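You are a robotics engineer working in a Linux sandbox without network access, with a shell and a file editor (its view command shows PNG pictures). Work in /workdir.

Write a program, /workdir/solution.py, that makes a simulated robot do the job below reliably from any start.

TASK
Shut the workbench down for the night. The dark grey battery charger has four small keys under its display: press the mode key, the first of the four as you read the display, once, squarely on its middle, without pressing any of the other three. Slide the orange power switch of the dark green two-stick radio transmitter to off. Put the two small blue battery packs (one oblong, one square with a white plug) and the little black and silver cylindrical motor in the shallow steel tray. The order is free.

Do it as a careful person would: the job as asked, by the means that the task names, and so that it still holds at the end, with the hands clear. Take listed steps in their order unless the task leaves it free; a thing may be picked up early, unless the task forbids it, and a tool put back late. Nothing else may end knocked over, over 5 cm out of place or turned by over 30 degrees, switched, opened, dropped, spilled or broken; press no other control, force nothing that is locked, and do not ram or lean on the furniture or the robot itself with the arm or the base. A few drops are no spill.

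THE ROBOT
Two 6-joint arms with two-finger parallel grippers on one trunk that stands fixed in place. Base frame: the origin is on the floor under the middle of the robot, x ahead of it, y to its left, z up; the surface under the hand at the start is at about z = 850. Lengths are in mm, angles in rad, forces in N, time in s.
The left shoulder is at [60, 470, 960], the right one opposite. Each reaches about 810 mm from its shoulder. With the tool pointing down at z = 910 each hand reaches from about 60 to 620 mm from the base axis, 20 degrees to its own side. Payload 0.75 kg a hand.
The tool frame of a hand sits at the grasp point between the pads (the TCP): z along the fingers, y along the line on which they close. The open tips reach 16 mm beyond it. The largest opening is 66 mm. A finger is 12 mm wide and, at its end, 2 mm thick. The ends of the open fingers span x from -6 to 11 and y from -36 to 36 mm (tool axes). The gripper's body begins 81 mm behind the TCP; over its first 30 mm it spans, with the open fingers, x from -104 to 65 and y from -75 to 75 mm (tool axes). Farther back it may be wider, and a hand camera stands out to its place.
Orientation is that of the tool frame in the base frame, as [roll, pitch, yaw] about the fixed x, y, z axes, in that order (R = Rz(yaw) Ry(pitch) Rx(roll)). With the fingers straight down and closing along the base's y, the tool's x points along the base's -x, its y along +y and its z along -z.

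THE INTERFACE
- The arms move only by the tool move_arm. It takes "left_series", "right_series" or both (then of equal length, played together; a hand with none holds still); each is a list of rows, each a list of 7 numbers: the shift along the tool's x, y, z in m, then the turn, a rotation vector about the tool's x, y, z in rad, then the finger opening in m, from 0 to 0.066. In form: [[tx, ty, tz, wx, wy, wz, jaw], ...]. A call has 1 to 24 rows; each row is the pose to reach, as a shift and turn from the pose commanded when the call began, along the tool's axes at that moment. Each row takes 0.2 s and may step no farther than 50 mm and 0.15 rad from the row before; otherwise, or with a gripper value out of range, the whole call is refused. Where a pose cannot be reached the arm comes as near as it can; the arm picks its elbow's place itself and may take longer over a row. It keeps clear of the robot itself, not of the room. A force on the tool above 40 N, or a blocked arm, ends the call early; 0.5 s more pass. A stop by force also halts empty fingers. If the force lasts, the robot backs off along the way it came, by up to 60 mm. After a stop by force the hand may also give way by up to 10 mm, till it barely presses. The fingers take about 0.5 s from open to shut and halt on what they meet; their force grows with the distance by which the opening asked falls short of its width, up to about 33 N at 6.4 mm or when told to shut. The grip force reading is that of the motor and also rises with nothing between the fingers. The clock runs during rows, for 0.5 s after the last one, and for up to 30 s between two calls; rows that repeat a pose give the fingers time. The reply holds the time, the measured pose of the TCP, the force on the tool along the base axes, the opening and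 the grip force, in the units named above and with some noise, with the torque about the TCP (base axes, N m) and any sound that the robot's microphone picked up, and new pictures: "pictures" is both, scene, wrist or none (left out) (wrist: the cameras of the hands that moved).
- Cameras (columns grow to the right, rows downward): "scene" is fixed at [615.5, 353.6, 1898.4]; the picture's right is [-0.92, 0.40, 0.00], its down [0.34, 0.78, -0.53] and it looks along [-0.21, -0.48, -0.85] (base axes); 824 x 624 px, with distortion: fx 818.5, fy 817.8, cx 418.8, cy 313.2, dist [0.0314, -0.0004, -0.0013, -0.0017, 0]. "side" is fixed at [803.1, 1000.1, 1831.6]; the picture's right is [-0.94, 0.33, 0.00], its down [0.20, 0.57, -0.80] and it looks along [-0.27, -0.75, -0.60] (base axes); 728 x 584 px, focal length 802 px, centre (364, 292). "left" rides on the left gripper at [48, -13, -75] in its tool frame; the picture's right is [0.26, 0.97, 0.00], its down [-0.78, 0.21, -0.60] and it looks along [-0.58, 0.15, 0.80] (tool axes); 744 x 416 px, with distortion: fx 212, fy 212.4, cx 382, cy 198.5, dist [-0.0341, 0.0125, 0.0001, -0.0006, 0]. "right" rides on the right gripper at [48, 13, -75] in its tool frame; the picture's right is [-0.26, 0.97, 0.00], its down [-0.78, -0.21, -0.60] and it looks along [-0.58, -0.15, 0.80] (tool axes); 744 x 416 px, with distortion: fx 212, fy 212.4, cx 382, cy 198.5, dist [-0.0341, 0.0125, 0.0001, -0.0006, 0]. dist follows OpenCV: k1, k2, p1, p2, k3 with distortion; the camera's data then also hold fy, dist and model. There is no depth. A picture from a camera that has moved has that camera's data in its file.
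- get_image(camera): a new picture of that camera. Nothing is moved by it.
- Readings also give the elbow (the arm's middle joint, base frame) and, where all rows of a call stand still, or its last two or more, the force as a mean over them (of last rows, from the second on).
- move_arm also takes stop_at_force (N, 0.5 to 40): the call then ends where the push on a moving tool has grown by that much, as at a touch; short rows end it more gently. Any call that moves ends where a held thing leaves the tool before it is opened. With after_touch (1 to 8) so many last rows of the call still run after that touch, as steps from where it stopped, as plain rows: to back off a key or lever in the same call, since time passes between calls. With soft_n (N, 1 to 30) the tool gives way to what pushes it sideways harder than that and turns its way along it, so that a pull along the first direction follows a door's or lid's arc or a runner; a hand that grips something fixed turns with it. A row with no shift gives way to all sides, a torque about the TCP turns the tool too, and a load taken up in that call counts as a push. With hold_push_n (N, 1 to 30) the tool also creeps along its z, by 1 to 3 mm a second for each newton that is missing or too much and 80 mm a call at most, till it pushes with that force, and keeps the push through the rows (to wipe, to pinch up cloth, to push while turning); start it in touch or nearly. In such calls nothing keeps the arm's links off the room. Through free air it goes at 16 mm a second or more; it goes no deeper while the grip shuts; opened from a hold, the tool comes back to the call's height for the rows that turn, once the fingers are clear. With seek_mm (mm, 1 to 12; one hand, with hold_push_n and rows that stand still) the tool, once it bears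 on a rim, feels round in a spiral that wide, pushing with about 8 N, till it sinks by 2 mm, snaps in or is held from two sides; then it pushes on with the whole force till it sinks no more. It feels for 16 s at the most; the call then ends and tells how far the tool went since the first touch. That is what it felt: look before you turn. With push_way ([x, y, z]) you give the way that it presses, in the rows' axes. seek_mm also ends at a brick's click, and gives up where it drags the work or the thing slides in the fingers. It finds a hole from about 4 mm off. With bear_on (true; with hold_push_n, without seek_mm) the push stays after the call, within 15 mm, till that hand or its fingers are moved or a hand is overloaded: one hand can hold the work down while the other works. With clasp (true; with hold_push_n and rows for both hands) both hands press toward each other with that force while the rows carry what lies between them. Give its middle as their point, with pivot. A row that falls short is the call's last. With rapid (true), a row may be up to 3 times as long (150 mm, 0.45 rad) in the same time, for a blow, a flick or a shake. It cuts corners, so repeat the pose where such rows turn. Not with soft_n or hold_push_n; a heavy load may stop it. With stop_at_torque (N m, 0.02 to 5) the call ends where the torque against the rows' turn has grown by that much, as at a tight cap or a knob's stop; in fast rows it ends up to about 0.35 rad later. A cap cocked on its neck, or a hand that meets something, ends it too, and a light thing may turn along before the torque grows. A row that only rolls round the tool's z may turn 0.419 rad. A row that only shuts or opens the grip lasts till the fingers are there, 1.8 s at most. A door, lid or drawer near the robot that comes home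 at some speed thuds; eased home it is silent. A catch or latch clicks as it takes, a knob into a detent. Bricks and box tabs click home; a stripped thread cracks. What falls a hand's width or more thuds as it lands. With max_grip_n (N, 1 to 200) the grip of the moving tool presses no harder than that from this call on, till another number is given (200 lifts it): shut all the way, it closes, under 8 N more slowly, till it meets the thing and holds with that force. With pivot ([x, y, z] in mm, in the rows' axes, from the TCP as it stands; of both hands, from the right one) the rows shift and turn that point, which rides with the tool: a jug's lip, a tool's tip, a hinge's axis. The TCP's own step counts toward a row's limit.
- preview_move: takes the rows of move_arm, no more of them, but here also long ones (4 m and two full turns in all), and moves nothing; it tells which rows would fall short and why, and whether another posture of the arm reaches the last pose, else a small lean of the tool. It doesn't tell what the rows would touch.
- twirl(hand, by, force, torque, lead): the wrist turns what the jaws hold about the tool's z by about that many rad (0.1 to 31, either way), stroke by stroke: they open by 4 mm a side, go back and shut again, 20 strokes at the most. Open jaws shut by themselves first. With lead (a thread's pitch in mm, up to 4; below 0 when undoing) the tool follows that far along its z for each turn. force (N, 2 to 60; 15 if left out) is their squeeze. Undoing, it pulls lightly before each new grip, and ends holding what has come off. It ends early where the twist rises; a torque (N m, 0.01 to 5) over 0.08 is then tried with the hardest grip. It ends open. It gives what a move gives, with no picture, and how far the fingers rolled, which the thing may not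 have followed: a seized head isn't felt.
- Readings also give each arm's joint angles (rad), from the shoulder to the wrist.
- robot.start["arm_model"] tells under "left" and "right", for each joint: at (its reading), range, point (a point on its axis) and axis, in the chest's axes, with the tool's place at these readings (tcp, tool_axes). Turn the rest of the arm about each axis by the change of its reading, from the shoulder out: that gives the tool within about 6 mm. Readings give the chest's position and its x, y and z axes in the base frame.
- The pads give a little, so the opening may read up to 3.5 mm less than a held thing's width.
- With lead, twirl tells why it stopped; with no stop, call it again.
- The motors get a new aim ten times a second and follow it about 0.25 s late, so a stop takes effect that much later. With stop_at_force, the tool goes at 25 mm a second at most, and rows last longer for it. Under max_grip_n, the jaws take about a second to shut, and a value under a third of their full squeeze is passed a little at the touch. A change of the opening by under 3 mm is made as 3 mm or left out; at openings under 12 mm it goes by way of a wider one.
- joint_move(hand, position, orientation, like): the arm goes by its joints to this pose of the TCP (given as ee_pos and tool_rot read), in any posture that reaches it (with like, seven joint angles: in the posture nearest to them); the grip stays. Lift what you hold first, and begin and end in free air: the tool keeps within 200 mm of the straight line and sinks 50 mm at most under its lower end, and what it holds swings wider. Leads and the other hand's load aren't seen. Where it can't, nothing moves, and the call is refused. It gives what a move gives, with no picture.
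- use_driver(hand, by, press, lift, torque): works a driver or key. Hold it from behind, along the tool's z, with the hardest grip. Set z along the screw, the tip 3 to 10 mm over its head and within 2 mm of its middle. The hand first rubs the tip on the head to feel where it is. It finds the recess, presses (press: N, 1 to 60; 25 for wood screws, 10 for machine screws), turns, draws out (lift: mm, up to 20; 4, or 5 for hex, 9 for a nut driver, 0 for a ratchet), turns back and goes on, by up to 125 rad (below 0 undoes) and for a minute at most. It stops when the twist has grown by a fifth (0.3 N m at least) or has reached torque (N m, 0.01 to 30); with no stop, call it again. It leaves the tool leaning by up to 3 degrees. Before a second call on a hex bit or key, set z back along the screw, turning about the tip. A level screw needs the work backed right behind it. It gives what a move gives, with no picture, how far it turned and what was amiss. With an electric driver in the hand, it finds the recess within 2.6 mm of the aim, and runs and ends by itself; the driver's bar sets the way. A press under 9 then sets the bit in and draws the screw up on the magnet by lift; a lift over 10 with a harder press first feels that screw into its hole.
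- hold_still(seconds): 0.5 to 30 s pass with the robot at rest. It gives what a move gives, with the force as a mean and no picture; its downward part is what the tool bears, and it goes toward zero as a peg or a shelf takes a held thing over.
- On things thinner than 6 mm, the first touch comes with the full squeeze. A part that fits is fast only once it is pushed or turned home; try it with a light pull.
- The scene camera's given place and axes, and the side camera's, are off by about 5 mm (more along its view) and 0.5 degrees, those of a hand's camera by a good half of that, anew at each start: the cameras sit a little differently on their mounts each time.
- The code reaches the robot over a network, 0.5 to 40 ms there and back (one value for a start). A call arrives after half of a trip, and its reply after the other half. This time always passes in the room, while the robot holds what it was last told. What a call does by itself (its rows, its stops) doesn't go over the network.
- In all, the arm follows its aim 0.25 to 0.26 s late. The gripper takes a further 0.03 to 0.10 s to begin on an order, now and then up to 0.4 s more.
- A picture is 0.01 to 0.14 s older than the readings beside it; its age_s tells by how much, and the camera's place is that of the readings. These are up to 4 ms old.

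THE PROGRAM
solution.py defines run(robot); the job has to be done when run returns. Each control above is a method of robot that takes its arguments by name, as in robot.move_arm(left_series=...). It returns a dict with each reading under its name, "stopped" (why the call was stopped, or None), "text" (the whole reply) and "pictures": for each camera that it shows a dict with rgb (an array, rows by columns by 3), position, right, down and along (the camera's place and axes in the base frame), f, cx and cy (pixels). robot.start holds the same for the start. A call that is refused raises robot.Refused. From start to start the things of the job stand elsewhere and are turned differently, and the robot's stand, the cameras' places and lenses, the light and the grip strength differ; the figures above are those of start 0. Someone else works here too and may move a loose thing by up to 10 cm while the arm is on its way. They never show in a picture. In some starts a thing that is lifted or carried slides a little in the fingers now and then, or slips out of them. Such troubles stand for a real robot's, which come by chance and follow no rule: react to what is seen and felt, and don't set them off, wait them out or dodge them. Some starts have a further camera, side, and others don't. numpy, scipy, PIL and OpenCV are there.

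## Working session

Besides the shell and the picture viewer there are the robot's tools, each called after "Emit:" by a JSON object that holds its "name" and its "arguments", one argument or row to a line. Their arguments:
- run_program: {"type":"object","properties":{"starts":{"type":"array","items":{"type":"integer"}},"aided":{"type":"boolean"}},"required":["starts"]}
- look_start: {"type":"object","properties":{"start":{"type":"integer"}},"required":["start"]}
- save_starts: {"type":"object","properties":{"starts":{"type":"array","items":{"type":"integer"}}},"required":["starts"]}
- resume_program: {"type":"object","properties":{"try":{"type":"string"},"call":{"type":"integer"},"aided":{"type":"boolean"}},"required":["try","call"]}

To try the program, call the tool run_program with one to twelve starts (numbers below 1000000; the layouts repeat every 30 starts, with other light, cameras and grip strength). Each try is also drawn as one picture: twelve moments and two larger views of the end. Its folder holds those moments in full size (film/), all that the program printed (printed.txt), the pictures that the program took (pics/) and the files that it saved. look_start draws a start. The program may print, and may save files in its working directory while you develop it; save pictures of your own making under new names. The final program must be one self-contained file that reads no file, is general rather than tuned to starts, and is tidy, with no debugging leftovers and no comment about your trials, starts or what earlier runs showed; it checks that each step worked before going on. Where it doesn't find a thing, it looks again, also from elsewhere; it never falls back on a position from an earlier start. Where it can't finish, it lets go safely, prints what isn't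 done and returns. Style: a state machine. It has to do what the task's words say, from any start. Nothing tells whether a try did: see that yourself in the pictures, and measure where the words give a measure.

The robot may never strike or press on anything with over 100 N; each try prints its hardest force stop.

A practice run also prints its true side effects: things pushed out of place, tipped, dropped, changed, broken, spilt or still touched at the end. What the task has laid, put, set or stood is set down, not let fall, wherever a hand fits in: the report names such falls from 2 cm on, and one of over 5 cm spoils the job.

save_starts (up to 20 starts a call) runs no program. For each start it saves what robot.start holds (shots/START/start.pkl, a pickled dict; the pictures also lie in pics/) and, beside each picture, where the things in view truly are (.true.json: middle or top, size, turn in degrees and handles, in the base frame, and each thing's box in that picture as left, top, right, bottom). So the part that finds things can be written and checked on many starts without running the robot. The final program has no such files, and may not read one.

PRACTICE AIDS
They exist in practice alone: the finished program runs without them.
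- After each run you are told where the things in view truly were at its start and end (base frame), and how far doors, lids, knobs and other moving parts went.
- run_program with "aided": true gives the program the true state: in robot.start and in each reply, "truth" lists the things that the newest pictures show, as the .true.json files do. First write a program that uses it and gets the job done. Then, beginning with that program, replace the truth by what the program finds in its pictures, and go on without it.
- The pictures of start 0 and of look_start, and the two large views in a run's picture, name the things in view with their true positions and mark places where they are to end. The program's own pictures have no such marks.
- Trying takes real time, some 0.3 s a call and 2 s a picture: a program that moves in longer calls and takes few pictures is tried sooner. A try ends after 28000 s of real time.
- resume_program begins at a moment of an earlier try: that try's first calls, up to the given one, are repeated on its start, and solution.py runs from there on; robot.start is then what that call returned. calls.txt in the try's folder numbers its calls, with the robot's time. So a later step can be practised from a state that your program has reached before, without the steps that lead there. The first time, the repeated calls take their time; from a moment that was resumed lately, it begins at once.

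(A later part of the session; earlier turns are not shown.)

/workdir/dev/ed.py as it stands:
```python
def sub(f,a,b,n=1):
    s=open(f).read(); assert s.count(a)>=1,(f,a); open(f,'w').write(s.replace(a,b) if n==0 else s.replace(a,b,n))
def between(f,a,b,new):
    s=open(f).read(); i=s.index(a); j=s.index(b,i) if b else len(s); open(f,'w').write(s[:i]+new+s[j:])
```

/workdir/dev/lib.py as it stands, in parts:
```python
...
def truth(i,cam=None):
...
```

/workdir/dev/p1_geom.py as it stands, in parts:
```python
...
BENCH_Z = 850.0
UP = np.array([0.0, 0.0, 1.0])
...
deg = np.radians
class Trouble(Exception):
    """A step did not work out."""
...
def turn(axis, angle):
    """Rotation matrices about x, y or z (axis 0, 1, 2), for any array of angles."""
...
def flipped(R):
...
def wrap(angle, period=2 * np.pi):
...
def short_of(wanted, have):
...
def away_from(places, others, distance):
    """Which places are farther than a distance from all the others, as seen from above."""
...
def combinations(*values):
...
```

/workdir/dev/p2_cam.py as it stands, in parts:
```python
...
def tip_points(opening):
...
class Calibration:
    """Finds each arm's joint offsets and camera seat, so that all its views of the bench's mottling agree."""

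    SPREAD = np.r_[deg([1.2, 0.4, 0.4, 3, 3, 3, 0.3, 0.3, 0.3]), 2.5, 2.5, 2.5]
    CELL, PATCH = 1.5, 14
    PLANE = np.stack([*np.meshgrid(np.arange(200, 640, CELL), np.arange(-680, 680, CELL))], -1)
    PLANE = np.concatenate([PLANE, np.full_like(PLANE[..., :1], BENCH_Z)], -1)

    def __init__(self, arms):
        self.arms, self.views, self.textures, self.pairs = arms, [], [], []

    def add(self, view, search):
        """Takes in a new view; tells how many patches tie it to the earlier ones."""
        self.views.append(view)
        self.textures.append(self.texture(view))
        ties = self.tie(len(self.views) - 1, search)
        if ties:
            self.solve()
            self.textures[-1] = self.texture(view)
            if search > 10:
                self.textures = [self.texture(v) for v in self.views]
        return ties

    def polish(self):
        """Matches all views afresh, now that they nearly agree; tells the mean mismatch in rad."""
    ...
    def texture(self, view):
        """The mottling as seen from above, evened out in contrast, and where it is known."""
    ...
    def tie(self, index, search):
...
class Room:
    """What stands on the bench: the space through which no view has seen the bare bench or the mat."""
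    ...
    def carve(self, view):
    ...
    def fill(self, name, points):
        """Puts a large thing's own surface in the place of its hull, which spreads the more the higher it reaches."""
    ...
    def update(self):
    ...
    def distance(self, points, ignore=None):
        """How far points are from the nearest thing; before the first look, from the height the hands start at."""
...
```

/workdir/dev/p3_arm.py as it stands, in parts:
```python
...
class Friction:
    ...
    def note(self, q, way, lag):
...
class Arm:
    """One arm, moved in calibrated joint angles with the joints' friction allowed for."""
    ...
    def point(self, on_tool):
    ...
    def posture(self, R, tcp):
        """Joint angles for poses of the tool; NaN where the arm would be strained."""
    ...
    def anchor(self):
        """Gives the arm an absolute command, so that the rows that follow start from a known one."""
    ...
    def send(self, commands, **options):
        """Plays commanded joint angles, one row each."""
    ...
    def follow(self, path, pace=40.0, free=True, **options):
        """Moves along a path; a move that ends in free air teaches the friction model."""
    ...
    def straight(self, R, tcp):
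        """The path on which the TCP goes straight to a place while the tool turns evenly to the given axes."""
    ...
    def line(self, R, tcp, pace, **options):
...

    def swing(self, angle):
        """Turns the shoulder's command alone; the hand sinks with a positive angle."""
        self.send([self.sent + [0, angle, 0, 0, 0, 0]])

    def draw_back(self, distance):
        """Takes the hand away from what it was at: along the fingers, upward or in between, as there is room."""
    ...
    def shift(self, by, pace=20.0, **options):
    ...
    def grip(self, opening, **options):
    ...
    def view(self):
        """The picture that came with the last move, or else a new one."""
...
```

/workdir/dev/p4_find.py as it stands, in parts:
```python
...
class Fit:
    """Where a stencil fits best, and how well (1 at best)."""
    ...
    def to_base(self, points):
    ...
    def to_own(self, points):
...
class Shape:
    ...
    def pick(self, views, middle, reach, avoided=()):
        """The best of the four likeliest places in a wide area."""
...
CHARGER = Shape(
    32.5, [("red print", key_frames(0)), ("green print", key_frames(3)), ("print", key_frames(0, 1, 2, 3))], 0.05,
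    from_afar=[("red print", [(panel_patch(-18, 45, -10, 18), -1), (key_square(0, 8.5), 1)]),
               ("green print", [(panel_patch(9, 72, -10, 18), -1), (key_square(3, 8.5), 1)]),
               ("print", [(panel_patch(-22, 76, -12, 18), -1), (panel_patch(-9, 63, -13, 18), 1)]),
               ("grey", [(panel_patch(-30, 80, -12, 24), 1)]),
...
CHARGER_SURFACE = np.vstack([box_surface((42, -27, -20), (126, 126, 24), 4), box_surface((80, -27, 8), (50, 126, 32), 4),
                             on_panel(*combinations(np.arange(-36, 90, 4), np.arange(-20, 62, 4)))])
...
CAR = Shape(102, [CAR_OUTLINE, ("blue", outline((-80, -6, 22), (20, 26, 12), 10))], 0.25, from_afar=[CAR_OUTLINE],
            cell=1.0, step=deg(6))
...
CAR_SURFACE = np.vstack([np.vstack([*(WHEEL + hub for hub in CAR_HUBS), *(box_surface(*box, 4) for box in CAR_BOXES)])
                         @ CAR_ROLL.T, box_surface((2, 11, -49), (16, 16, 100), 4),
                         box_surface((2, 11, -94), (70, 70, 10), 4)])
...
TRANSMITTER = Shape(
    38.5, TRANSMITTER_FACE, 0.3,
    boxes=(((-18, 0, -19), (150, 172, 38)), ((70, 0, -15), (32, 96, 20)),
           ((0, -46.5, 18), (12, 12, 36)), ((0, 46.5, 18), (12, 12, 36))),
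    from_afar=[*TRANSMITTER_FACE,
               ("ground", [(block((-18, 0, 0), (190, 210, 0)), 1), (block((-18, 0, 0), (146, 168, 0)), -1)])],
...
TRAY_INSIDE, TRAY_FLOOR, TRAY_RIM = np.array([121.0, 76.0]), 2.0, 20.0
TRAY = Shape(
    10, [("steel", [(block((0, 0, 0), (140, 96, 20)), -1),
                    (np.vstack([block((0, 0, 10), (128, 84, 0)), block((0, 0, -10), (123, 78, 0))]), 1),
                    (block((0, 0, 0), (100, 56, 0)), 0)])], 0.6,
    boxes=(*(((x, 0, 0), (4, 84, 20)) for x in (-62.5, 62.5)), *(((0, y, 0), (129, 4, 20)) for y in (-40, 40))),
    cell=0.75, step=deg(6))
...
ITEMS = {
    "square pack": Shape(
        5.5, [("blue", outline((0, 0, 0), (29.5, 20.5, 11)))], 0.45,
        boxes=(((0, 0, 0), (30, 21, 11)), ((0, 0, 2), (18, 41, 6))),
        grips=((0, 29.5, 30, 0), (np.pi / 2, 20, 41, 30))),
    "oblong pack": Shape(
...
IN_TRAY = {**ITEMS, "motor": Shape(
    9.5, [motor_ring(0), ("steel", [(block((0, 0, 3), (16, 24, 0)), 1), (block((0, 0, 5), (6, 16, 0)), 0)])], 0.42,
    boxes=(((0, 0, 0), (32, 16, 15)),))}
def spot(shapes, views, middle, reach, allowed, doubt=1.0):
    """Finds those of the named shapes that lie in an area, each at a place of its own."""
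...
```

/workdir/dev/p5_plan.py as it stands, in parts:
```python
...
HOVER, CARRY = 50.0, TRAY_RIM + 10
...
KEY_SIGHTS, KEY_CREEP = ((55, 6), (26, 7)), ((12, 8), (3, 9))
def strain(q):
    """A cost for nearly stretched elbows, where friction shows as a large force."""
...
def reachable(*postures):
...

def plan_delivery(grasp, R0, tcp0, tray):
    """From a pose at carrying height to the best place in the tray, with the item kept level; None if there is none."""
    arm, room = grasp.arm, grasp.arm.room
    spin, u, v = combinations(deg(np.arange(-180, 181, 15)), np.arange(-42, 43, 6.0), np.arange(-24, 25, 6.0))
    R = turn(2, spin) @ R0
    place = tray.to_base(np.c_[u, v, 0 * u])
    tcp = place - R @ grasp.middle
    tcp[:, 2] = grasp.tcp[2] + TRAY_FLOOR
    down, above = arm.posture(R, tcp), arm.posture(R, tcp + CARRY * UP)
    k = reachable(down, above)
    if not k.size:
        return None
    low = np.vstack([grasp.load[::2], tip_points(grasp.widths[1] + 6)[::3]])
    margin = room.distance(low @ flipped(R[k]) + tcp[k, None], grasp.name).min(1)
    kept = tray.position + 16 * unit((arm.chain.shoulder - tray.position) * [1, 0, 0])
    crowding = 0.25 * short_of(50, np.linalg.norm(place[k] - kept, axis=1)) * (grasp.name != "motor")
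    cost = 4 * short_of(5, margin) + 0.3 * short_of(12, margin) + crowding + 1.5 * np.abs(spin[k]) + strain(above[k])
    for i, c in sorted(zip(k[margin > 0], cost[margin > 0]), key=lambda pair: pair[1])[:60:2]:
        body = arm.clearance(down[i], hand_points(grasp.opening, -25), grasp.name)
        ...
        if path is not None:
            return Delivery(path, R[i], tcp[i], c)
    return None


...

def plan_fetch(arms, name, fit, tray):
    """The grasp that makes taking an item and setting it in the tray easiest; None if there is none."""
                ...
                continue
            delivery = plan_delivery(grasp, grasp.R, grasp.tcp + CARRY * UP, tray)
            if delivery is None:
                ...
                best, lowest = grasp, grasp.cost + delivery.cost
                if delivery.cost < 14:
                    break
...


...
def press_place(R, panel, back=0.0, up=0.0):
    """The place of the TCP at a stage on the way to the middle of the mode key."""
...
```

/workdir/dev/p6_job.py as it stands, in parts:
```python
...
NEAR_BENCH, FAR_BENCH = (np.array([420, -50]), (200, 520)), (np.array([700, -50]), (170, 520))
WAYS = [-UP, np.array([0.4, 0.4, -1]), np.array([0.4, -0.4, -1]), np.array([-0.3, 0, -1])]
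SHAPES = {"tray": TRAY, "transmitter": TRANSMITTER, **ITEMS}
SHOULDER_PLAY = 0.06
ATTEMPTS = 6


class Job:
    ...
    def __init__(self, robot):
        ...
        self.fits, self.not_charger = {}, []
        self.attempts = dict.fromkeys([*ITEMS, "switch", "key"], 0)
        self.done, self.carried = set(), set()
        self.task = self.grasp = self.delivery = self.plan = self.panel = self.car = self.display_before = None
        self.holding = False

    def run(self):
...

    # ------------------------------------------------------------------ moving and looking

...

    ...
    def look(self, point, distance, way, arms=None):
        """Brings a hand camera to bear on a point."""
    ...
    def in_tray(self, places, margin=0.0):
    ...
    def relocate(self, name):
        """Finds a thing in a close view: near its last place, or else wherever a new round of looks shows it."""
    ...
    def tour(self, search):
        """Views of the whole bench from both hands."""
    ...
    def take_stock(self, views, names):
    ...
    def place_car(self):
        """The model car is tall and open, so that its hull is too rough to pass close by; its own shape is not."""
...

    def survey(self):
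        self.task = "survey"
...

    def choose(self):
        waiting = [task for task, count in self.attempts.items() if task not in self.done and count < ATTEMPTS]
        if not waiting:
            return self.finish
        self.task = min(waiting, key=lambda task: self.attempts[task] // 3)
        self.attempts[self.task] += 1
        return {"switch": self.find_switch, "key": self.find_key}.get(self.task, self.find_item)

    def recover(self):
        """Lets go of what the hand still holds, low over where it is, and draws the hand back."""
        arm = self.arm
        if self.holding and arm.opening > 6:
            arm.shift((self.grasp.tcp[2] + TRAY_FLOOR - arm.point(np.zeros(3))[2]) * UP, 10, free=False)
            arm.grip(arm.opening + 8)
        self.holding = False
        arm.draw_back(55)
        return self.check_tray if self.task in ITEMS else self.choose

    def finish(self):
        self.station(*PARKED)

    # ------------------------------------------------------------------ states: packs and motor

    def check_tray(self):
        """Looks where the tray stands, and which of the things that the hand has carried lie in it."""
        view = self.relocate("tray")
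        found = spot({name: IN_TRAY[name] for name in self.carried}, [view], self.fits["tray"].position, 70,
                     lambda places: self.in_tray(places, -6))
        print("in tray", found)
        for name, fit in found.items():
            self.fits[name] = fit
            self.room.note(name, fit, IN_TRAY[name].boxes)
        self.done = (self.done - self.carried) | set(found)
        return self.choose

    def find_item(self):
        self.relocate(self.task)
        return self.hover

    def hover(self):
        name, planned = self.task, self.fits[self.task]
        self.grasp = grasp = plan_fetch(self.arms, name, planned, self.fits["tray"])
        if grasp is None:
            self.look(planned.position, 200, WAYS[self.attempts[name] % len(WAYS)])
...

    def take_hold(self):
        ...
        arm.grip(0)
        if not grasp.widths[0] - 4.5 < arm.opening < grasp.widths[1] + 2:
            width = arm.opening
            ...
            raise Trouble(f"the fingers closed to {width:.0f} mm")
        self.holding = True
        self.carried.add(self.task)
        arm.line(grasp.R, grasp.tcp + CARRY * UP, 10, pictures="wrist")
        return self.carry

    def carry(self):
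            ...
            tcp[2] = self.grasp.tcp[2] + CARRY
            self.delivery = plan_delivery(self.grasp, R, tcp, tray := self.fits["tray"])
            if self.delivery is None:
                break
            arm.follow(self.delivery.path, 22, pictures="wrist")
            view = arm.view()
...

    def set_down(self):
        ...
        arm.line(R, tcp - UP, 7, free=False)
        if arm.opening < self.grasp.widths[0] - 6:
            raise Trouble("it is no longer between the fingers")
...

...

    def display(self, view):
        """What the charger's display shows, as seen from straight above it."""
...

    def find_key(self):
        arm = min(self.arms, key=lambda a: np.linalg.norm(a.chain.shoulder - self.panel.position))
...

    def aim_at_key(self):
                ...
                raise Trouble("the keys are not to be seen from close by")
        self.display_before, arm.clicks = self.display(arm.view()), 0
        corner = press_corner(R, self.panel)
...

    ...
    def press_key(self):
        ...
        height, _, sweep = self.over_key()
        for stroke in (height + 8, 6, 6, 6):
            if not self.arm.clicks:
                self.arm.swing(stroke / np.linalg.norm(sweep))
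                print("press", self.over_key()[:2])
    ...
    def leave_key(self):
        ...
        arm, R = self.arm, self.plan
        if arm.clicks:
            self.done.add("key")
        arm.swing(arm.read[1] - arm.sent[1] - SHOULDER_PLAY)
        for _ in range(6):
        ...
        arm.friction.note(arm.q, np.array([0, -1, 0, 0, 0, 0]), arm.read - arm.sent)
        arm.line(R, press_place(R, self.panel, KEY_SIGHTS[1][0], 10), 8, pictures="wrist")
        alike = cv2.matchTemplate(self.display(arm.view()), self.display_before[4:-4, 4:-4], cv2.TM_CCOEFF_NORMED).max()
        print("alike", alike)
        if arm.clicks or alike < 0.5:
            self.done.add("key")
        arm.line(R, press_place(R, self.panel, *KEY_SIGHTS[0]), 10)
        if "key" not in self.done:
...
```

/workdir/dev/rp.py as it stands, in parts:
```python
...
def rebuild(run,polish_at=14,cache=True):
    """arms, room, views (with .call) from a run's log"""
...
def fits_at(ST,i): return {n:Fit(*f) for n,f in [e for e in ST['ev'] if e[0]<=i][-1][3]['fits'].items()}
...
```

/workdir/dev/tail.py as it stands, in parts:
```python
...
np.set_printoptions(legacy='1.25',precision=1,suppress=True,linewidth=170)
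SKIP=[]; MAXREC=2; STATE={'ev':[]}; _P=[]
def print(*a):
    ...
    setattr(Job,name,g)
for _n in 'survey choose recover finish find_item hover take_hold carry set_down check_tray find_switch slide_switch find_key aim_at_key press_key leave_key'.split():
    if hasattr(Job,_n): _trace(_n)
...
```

```bash
cd /workdir/dev; cp p?_*.py old/; python - <<'E'
from ed import *
sub('p3_arm.py','''    def swing(self, angle):
        """Turns the shoulder's command alone; the hand sinks with a positive angle."""
        self.send([self.sent + [0, angle, 0, 0, 0, 0]])
''','''    def swing(self, angle, rows=1):
        """Turns the shoulder's command alone; the hand sinks with a positive angle."""
        self.send(self.sent + np.linspace(0, angle, rows + 1)[1:, None] * [0, 1, 0, 0, 0, 0])
''')
between('p6_job.py','    def display(self, view):','    def find_key(self):','')
sub('p6_job.py',' = self.display_before = None',' = None')
sub('p6_job.py','self.display_before, arm.clicks = self.display(arm.view()), 0','arm.clicks = 0')
sub('p6_job.py','''        for stroke in (height + 8, 6, 6, 6):
            if not self.arm.clicks:
                self.arm.swing(stroke / np.linalg.norm(sweep))''','''        for stroke in (height + 9, 6, 6, 6):
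            if not self.arm.clicks:
                self.arm.swing(stroke / np.linalg.norm(sweep), round(stroke / 2.6))''')
between('p6_job.py','        arm.line(R, press_place(R, self.panel, KEY_SIGHTS[1][0], 10), 8, pictures="wrist")','        return self.choose\n\n\ndef run','''        arm.line(R, press_place(R, self.panel, KEY_SIGHTS[1][0], 10), 8, pictures="wrist")
        arm.line(R, press_place(R, self.panel, *KEY_SIGHTS[0]), 10)
        if not arm.clicks:
            raise Trouble("it did not click")
        self.done.add("key")
''')
sub('p6_job.py','SHOULDER_PLAY = 0.06','SHOULDER_PLAY = 0.052')
between('p5_plan.py','def plan_delivery(','    for i, c in sorted(zip(k[margin > 0]','''def plan_delivery(grasp, R0, tcp0, tray, last):
    """From a pose at carrying height to the best place in the tray, with the item kept level; None if there is none.

    The middle of the tray is kept free for the last item.
    """
    arm, room = grasp.arm, grasp.arm.room
    spin, u, v = combinations(deg(np.arange(-180, 181, 15)), np.arange(-45, 46, 5.0), np.arange(-24, 25, 6.0))
    R = turn(2, spin) @ R0
    place = tray.to_base(np.c_[u, v, 0 * u])
    tcp = place - R @ grasp.middle
    tcp[:, 2] = grasp.tcp[2] + TRAY_FLOOR
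    down, above = arm.posture(R, tcp), arm.posture(R, tcp + CARRY * UP)
    k = reachable(down, above)
    if not k.size:
        return None
    load, tips = (points @ flipped(R[k]) + tcp[k, None] for points in (grasp.load, tip_points(grasp.widths[1] + 6)[::2]))
    margin = np.minimum(room.distance(load[:, ::2], grasp.name).min(1), room.distance(tips, grasp.name).min(1) + 2)
    aside = np.linalg.norm((load - tray.position)[..., :2], axis=-1).min(1)
    cost = (6 * short_of(6, margin) + 0.3 * short_of(12, margin) + 0.8 * short_of(0 if last else 28, aside)
            + 1.5 * np.abs(spin[k]) + strain(above[k]))
''')
sub('p5_plan.py','k[margin > 0], cost[margin > 0]','k[margin > 1], cost[margin > 1]')
sub('p5_plan.py','def plan_fetch(arms, name, fit, tray):','def plan_fetch(arms, name, fit, tray, last):')
sub('p5_plan.py','grasp.tcp + CARRY * UP, tray)','grasp.tcp + CARRY * UP, tray, last)')
sub('p6_job.py','plan_fetch(self.arms, name, planned, self.fits["tray"])','plan_fetch(self.arms, name, planned, self.fits["tray"], self.last_item())')
sub('p6_job.py','plan_delivery(self.grasp, R, tcp, tray := self.fits["tray"])','plan_delivery(self.grasp, R, tcp, tray := self.fits["tray"], self.last_item())')
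sub('p6_job.py','''    def find_item(self):''','''    def last_item(self):
        return self.done.issuperset(set(ITEMS) - {self.task})

    def find_item(self):''')
E
cat > q1.py <<'E'
from rp import *
NM={'square pack':'flat battery pack','oblong pack':'small battery pack','motor':'brushless motor','tray':'steel parts tray','transmitter':'radio transmitter'}
SH={"tray": TRAY, "transmitter": TRANSMITTER, **ITEMS}
# offsets between truth and stencil frames from a real run
def world(st):
    T=lib.truth(st); S=lib.load(st)
    class Rb: start=S
    room=Room(); arms=[Arm(Rb,s,room) for s in ('right','left')]; room.free[:]=True
    K=np.array(T['charger mode key']['centre']); room.fill('car',Fit(K+[-104,-119,69],CARYAW,1).to_base(CAR_SURFACE)); room.fill('charger',Fit(K,deg(8),1).to_base(CHARGER_SURFACE)); room.update()
    F={}
    for n,t in NM.items():
        t=T[t]; F[n]=Fit(np.r_[t['centre'][:2],850+SH[n].height],deg(t['yaw']+YO[n]),1); room.note(n,F[n],SH[n].boxes)
    return room,arms,F
if __name__=='__main__' and sys.argv[1]=='cal':
    for run in ('009_start25','009_start2'):
        arms,room,V,TT,log,ST=rebuild(run); f=fits_at(ST,22)
        for n,t in NM.items(): print(n,f[n],TT[t]['centre'],wrap(np.degrees(f[n].yaw)-TT[t]['yaw'],360))
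    print(CAR.pick(V[:14],np.array([700, -50]), (170, 520)))
E
python q1.py cal
```

```text
square pack [275.   73.5 855.5] 47 0.73 [264.0, 76.0, 856.0] 1.0
oblong pack [307.  199.5 855. ] 210 0.68 [300.0, 200.0, 855.0] 0.0
motor [524.5 -55.5 857.5] 223 0.35 [518.0, -55.0, 858.0] 86.0
tray [426.8  56.5 860. ] 90 0.94 [420.0, 57.0, 860.0] -180.0
transmitter [442.  286.5 888.5] 0 0.45 [434.0, 287.0, 869.0] 90.0
square pack [ 326.5 -238.5  855.5] 161 0.79 [323.0, -234.0, 856.0] -178.0
oblong pack [ 267.5 -200.5  855. ] 32 0.82 [262.0, -201.0, 855.0] 1.0
motor [ 532.  -357.5  857.5] 103 0.31 [526.0, -359.0, 858.0] 88.0
tray [ 426. -227.  860.] 90 0.89 [420.0, -228.0, 860.0] -180.0Traceback (most recent call last):
  File "/workdir/dev/q1.py", line 17, in <module>
    for n,t in NM.items(): print(n,f[n],TT[t]['centre'],wrap(np.degrees(f[n].yaw)-TT[t]['yaw'],360))
                                        ~~^^^
KeyError: 'radio transmitter'
```

```bash
cd /workdir/dev; python - <<'E'
from ed import *
between('q1.py',"if __name__=='__main__'",None,'''YO={'square pack':0,'oblong pack':0,'motor':90,'tray':0,'transmitter':90}; CARYAW=None
if __name__=='__main__':
  arms,room,V,TT,log,ST=rebuild('015_start2'); CARYAW=CAR.pick(V[:14],np.array([700, -50]), (170, 520)).yaw; print(np.degrees(CARYAW))
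  for st in (map(int,sys.argv[1:]) if sys.argv[1:] else range(30)):
    try: room,arms,F=world(st)
    except KeyError as e: print(st,'no truth',e); continue
    out=[]; t=time.time()
    for n in ITEMS:
        g=plan_fetch(arms,n,F[n],F['tray'],n=='motor')
        if g is None: out.append(n+' NONE'); continue
        d=plan_delivery(g,g.R,g.tcp+CARRY*UP,F['tray'],n=='motor'); spin=d.R@g.R.T
        m=room.distance(g.load@d.R.T+d.tcp,n).min(); mt=room.distance(tip_points(g.widths[1]+6)@d.R.T+d.tcp,n).min()
        f=Fit(d.tcp+d.R@g.middle,F[n].yaw+np.arctan2(spin[1,0],spin[0,0]),1); room.note(n,f,ITEMS[n].boxes)
        out.append('%s g%3.0f d%3.0f m%4.1f/%4.1f (%3.0f,%3.0f)'%(g.arm.side[0],g.cost,d.cost,m,mt,*F['tray'].to_own(f.position)[:2]))
    print('%2d'%st,' | '.join(out),'%.0fs'%(time.time()-t))
''')
sub('q1.py',"T=lib.truth(st); S","T={**lib.truth(st+30),**lib.truth(st)}; S")
E
python q1.py
```

```text
356.40000000000003
 0 r g  4 d 12 m10.6/ 4.2 (-30,  6) | r g 24 d  8 m10.6/ 6.0 ( 35, -6) | r g  4 d  2 m11.7/ 3.4 (  5,  6) 5s
 1 r g  4 d 15 m 9.2/ 4.5 ( 30,  6) | r g  6 d 12 m 6.2/ 6.8 (-30,-12) | r g  5 d  5 m 9.2/ 3.7 ( -0,-18) 20s
2 no truth 'radio transmitter'
 3 r g  8 d 12 m10.8/ 4.4 ( 30, -6) | l g 12 d 15 m 8.4/ 3.3 (-30, -6) | r g  8 d 10 m 5.7/ 1.0 (  5, 18) 6s
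4 no truth 'radio transmitter'
 5 r g  3 d 14 m11.3/ 3.9 ( 30, -6) | r g  6 d  6 m 7.0/ 3.4 (-35, -6) | r g  6 d  8 m 8.2/ 2.3 ( -5,  6) 12s
 6 r g  5 d 15 m 9.2/ 4.5 ( 30, -6) | r g  1 d  9 m12.2/ 6.7 (-30, -6) | r g 13 d  4 m 7.3/ 2.0 (  0, 18) 24s
 7 r g  4 d 12 m 9.7/ 4.0 (-30,  6) | r g  4 d 10 m11.9/ 6.6 ( 30,  6) | r g  3 d  2 m 6.5/ 3.7 ( -0,-12) 4s
 8 r g  4 d 12 m10.2/ 4.1 (-30,  6) | r g  2 d  8 m12.2/ 6.8 ( 30,  6) | r g  3 d  3 m 7.6/ 4.8 ( -0,-18) 4s
 9 r g  6 d 15 m10.3/ 4.4 ( 30, -6) | r g  6 d 10 m 6.4/ 7.0 (-30,-12) | r g  8 d  3 m 7.3/ 3.8 (  0, 12) 19s
10 r g  5 d 15 m11.3/ 3.9 ( 30, -6) | r g  9 d 11 m 9.8/ 7.8 (-30, -6) | r g  8 d  2 m 8.5/ 3.5 ( -5, 12) 15s
11 r g  7 d 13 m11.1/ 4.4 (-30,  6) | r g  6 d 10 m11.9/ 6.6 ( 30,  6) | r g  5 d  3 m 7.2/ 4.0 ( -0,-18) 8s
12 r g  5 d 15 m 9.0/ 4.2 ( 30, -6) | l g 12 d 13 m 7.1/ 3.7 (-30, 12) | r g  6 d 12 m 4.8/ 4.6 (-10,-18) 13s
13 r g  5 d 15 m11.3/ 3.9 ( 30,  6) | r g  6 d  9 m 7.0/ 7.4 (-30,-12) | r g  5 d  7 m 5.4/ 3.6 ( -5, 18) 14s
14 r g  5 d 13 m11.3/ 3.9 ( 30, -6) | r g  6 d 11 m 6.8/ 7.3 (-30,-12) | r g  5 d  2 m 8.8/ 3.1 (  0, 18) 4s
15 r g  6 d 10 m 6.2/ 2.2 (-35,  6) | r g  4 d 10 m10.5/ 5.7 ( 30, -6) | r g  3 d  3 m 9.4/ 4.1 ( -5,-18) 5s
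16 r g  6 d 15 m10.4/ 4.2 ( 30, -0) | r g  8 d 13 m10.1/ 6.7 (-30, -6) | r g  8 d 13 m 4.8/ 2.2 ( -5, 18) 18s
17 r g  7 d 14 m10.4/ 4.2 ( 30, -6) | l g 11 d 12 m10.0/ 5.5 (-25,  6) | r g  6 d 15 m 4.2/ 1.2 ( -0,-18) 18s
18 r g  4 d 14 m11.5/ 4.1 (-30,  6) | r g  6 d  8 m12.8/ 7.3 ( 30, -6) | r g  5 d  9 m 7.7/ 2.9 ( -0,-18) 17s
19 r g  6 d 14 m11.5/ 4.1 (-30,  6) | r g  6 d  8 m11.2/ 6.1 ( 30, -6) | r g  4 d 10 m 7.6/ 2.5 (  5, 18) 21s
20 r g  5 d 13 m15.3/ 3.9 ( 30, -0) | l g  3 d 13 m 5.6/ 6.1 (-30,-12) | r g  8 d  3 m 6.0/ 1.5 (  0, 18) 3s
21 r g 12 d 14 m 8.0/ 2.0 ( 30, 12) | l g 11 d 10 m11.0/ 3.6 (-30,  6) | r g 11 d  5 m 6.4/ 4.0 (  0,-12) 8s
22 r g  4 d 15 m11.3/ 3.9 (-30,  6) | r g  5 d 10 m11.9/ 6.4 ( 30, -6) | r g  4 d 11 m 4.6/ 1.3 ( -5,-18) 27s
23 r g  6 d 11 m 6.4/ 2.1 (-35,  6) | r g  2 d  9 m10.8/ 5.3 ( 30, -6) | r g  2 d  2 m 6.9/ 2.6 ( -5,-12) 6s
24 r g  2 d 14 m 8.5/ 4.9 ( 30, -6) | r g  3 d  9 m10.4/ 5.0 (-30, -6) | r g  2 d  2 m 6.7/ 4.5 (  0, 12) 16s
25 l g  2 d 14 m11.3/ 3.9 (-30, -6) | l g  4 d  9 m13.0/ 7.3 ( 30, -6) | r g 11 d  4 m 6.6/ 4.2 (  0, 18) 16s
26 no truth 'steel parts tray'
27 r g  5 d 15 m 9.0/ 4.2 ( 30,  6) | l g  8 d  9 m10.7/ 4.4 (-30,  6) | r g  5 d  2 m 9.2/ 5.6 ( -0,-18) 18s
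28 r g  5 d 15 m 9.2/ 4.5 ( 30,  6) | r g 18 d  7 m10.0/ 3.5 (-35, -6) | r g  5 d  3 m 6.7/ 4.7 ( -0,-12) 23s
29 r g  3 d 12 m10.3/ 4.1 (-30,  6) | r g  2 d  8 m11.6/ 6.1 ( 30, -6) | r g 20 d  6 m 6.3/ 2.8 (  5, 18) 4s
```

```bash
cd /workdir/dev; python - <<'E'
from ed import *
f='p6_job.py'
sub('p5_plan.py','delivery.cost < 14','delivery.cost < 18')
sub(f,'ATTEMPTS = 6\n','ATTEMPTS, TIME_LIMIT = 6, 1200\n')
between(f,'        self.attempts = dict.fromkeys','    # ------------------------------------------------------------------ moving and looking','''        self.attempts = dict.fromkeys(["survey", *ITEMS, "switch", "key"], 0)
        self.done, self.carried = set(), set()
        self.task = self.grasp = self.delivery = self.trail = self.plan = self.panel = self.car = None

    def run(self):
        after_trouble = {self.recover: self.let_go, self.let_go: self.choose, self.finish: None}
        state = self.choose
        while state:
            try:
                state = state()
            except (Trouble, self.robot.Refused) as trouble:
                print(f"{self.task}: {trouble}")
                state = after_trouble.get(state, self.recover)
        left = [task for task in self.attempts if task not in self.done]
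        print("Not done: " + ", ".join(left) if left else "The workbench is shut down.")

''')
between(f,'    def survey(self):','    def finish(self):','''    def choose(self):
        tasks = self.attempts if "survey" in self.done else ["survey"]
        waiting = [task for task in tasks if task not in self.done and self.attempts[task] < ATTEMPTS]
        if not waiting or self.arm.reply["t"] > TIME_LIMIT:
            return self.finish
        self.task = min(waiting, key=lambda task: self.attempts[task] // 3)
        self.attempts[self.task] += 1
        return {"survey": self.survey, "switch": self.find_switch, "key": self.find_key}.get(self.task, self.find_item)

    def survey(self):
        for arm in self.arms:
            arm.anchor()
        views = self.tour(26)
        if self.calibration.polish() > 0.01:
            raise Trouble("the views of the bench don't agree")
        for view in views:
            self.room.carve(view)
        self.take_stock(views, SHAPES)
        self.panel = CHARGER.pick(views, *FAR_BENCH)
        self.car = CAR.pick(views, *FAR_BENCH)
        self.place_car()
        self.done.add("survey")
        return self.check_tray

    def recover(self):
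        """Takes what the hand still holds back the way it came."""
        if self.trail is not None and self.holds():
            self.arm.follow(self.trail[np.abs(self.trail - self.arm.q).max(1).argmin()::-1], 12, free=False)
        return self.let_go

    def let_go(self):
        """Opens the fingers, low over the bench if they hold something, and draws the hand back."""
        arm, laden, self.trail = self.arm, self.trail is not None, None
        if laden:
            place = arm.point(self.grasp.middle)
            below = np.r_[place[:2], BENCH_Z + ITEMS[self.task].height]
            self.note(self.task, Fit(below, self.fits[self.task].yaw, 0.0))
            if self.holds():
                arm.shift(below - place, 10, free=False)
                arm.grip(arm.opening + 8)
        arm.draw_back(55)
        return self.check_tray if laden else self.choose

''')
between(f,'    def check_tray(self):','    def last_item(self):','''    def check_tray(self):
        """Looks where the tray stands, and which of the things that the hand has carried lie in it."""
        view, found = self.relocate("tray"), {}
        for attempt, way in enumerate(WAYS[:3]):
            if attempt and self.carried - set(found):
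                view = self.look(self.fits["tray"].position, 190, way)
            taken = [fit.position for fit in found.values()]
            found |= spot({name: IN_TRAY[name] for name in self.carried - set(found)}, [view], self.fits["tray"].position,
                          70, lambda places: self.in_tray(places, -6) & away_from(places, taken, 16))
        print("in tray", found)
        for name, fit in found.items():
            self.fits[name] = fit
            self.room.note(name, fit, IN_TRAY[name].boxes)
        self.done = (self.done - self.carried) | set(found)
        return self.choose

    def holds(self):
        return self.grasp.widths[0] - 4.5 < self.arm.opening < self.grasp.widths[1] + 2

''')
sub(f,'''        self.relocate(self.task)
        return self.hover''','''        self.relocate(self.task)
        self.carried.discard(self.task)
        return self.hover''')
sub(f,'        if not grasp.widths[0] - 4.5 < arm.opening < grasp.widths[1] + 2:','        if not self.holds():')
sub(f,'''        self.holding = True
        self.carried.add(self.task)
        arm.line(grasp.R, grasp.tcp + CARRY * UP, 10, pictures="wrist")
''','''        self.carried.add(self.task)
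        self.trail = arm.straight(grasp.R, grasp.tcp + CARRY * UP)
        arm.follow(self.trail, 10, pictures="wrist")
''')
sub(f,'''            arm.follow(self.delivery.path, 22, pictures="wrist")''','''            self.trail = np.vstack([self.trail, self.delivery.path])
            arm.follow(self.delivery.path, 22, pictures="wrist")''')
sub(f,'        if arm.opening < self.grasp.widths[0] - 6:','        if not self.holds():')
sub(f,'''        self.holding = False
        spin''','''        self.trail = None
        spin''')
sub(f,'''        self.done.add("key")
        return self.choose


def run''','''        self.done.add("key")
        return self.check_tray


def run''')
sub('p2_cam.py','''        """Takes in a new view; tells how many patches tie it to the earlier ones."""
        self.views.append(view)
        self.textures.append(self.texture(view))
        ties = self.tie(len(self.views) - 1, search)
        if ties:
''','''        """Takes in a new view, unless there are plenty."""
        if len(self.views) >= self.PLENTY:
            return
        self.views.append(view)
        self.textures.append(self.texture(view))
        if self.tie(len(self.views) - 1, search):
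''')
sub('p2_cam.py','''                self.textures = [self.texture(v) for v in self.views]
        return ties
''','''                self.textures = [self.texture(v) for v in self.views]
''')
sub('p2_cam.py','CELL, PATCH = 1.5, 14','CELL, PATCH, PLENTY = 1.5, 14, 60')
sub('tail.py',"'survey choose recover finish","'survey choose recover let_go finish")
sub('tail.py',"MAXREC=2","MAXREC=4")
E
grep -n "holding" p?_*.py; ./mk; grep -n "key" p6_job.py | tail -30
```

```text
155:        self.task = min(waiting, key=lambda task: self.attempts[task] // 3)
157:        return {"survey": self.survey, "switch": self.find_switch, "key": self.find_key}.get(self.task, self.find_item)
305:        self.plan, cost, arm = min(plans, key=lambda plan: plan[1])
331:        """Finds the keys anew in a view; with depth, at the distance at which their pattern has the right size."""
336:        fit = max(fits, key=lambda f: f.score)
342:    def find_key(self):
343:        arm = min(self.arms, key=lambda a: np.linalg.norm(a.chain.shoulder - self.panel.position))
345:            view = self.look(self.panel.position, 200, way - 2 * key_normal(self.panel), [arm])
351:            raise Trouble("the keys are not to be seen")
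357:        return self.aim_at_key
359:    def aim_at_key(self):
369:                raise Trouble("the keys are not to be seen from close by")
374:            print("creep", self.over_key()[:2])
376:            height, miss, sweep = self.over_key()
379:            arm.nudge(R, corner, key_middle(self.panel) - max(height - 1, 6) * unit(sweep))
380:            print("aim", self.over_key()[:2])
381:        return self.press_key if self.over_key()[1] < 1.5 else self.leave_key
383:    def over_key(self):
384:        """How far the shoulder has to sweep the fingertips down to the key, by how much they'd miss, and its lever."""
385:        arm, middle = self.arm, key_middle(self.panel)
391:    def press_key(self):
392:        """One stroke of the shoulder, whose softness turns what lies beyond the key into a light push."""
393:        height, _, sweep = self.over_key()
397:                print("press", self.over_key()[:2])
398:        return self.leave_key
400:    def leave_key(self):
404:            self.done.add("key")
407:            print("lift", self.over_key()[:2], arm.read[1] - arm.sent[1])
408:            if self.over_key()[0] > 8:
416:        self.done.add("key")
```

```bash
cd /workdir/dev; python - <<'E'
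from ed import *
f='p6_job.py'
sub(f,'''        self.attempts[self.task] += 1
''','''        self.attempts[self.task] += 1
        for arm in self.arms:
            arm.clicks = 0
''')
sub(f,'''        arm, laden, self.trail = self.arm, self.trail is not None, None
''','''        arm, laden, self.trail = self.arm, self.trail is not None, None
        if self.task == "key" and arm.clicks:
            self.done.add("key")
''')
sub(f,'''        if arm.clicks:
            self.done.add("key")
        arm.swing(arm.read''','''        arm.swing(arm.read''')
sub(f,'        arm.clicks = 0\n        corner','        corner')
E
./mk; sed -n 360,425p p6_job.py
```

```text
            raise Trouble("there is no clear way to it")
        return self.aim_at_key

    def aim_at_key(self):
        arm, R = self.arm, self.plan
        arm.grip(0)
        for stage in KEY_SIGHTS:
            tcp = press_place(R, self.panel, *stage)
            if stage == KEY_SIGHTS[0]:
                arm.travel(arm.posture(R, tcp), pictures="wrist")
            else:
                arm.line(R, tcp, 8, pictures="wrist")
            if not self.sight_panel(arm.view(), 6, 2.5 * CHARGER.least):
                raise Trouble("the keys are not to be seen from close by")
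        corner = press_corner(R, self.panel)
        for stage in KEY_CREEP:
            arm.nudge(R, corner, press_place(R, self.panel, *stage) + R @ corner)
            print("creep", self.over_key()[:2])
        for _ in range(7):
            height, miss, sweep = self.over_key()
            if arm.clicks or height < 4 or miss < 0.6:
                break
            arm.nudge(R, corner, key_middle(self.panel) - max(height - 1, 6) * unit(sweep))
            print("aim", self.over_key()[:2])
        return self.press_key if self.over_key()[1] < 1.5 else self.leave_key

    def over_key(self):
        """How far the shoulder has to sweep the fingertips down to the key, by how much they'd miss, and its lever."""
        arm, middle = self.arm, key_middle(self.panel)
        sweep = arm.chain.levers(arm.q, middle)[1]
        to_go = middle - arm.point(press_corner(self.plan, self.panel))
        print("   ", -to_go @ turn(2, self.panel.yaw) @ turn(1, -PANEL_SLOPE)) if arm.clicks else 0
        return to_go @ unit(sweep), np.linalg.norm(np.cross(to_go, unit(sweep))), sweep

    def press_key(self):
        """One stroke of the shoulder, whose softness turns what lies beyond the key into a light push."""
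        height, _, sweep = self.over_key()
        for stroke in (height + 9, 6, 6, 6):
            if not self.arm.clicks:
                self.arm.swing(stroke / np.linalg.norm(sweep), round(stroke / 2.6))
                print("press", self.over_key()[:2])
        return self.leave_key

    def leave_key(self):
        """Lifts the fingertips well off before any other joint turns back, so that they can't dip onto it again."""
        arm, R = self.arm, self.plan
        arm.swing(arm.read[1] - arm.sent[1] - SHOULDER_PLAY)
        for _ in range(6):
            print("lift", self.over_key()[:2], arm.read[1] - arm.sent[1])
            if self.over_key()[0] > 8:
                break
            arm.swing(-0.01)
        arm.friction.note(arm.q, np.array([0, -1, 0, 0, 0, 0]), arm.read - arm.sent)
        arm.line(R, press_place(R, self.panel, KEY_SIGHTS[1][0], 10), 8, pictures="wrist")
        arm.line(R, press_place(R, self.panel, *KEY_SIGHTS[0]), 10)
        if not arm.clicks:
            raise Trouble("it did not click")
        self.done.add("key")
        return self.check_tray


def run(robot):
    Job(robot).run()
```

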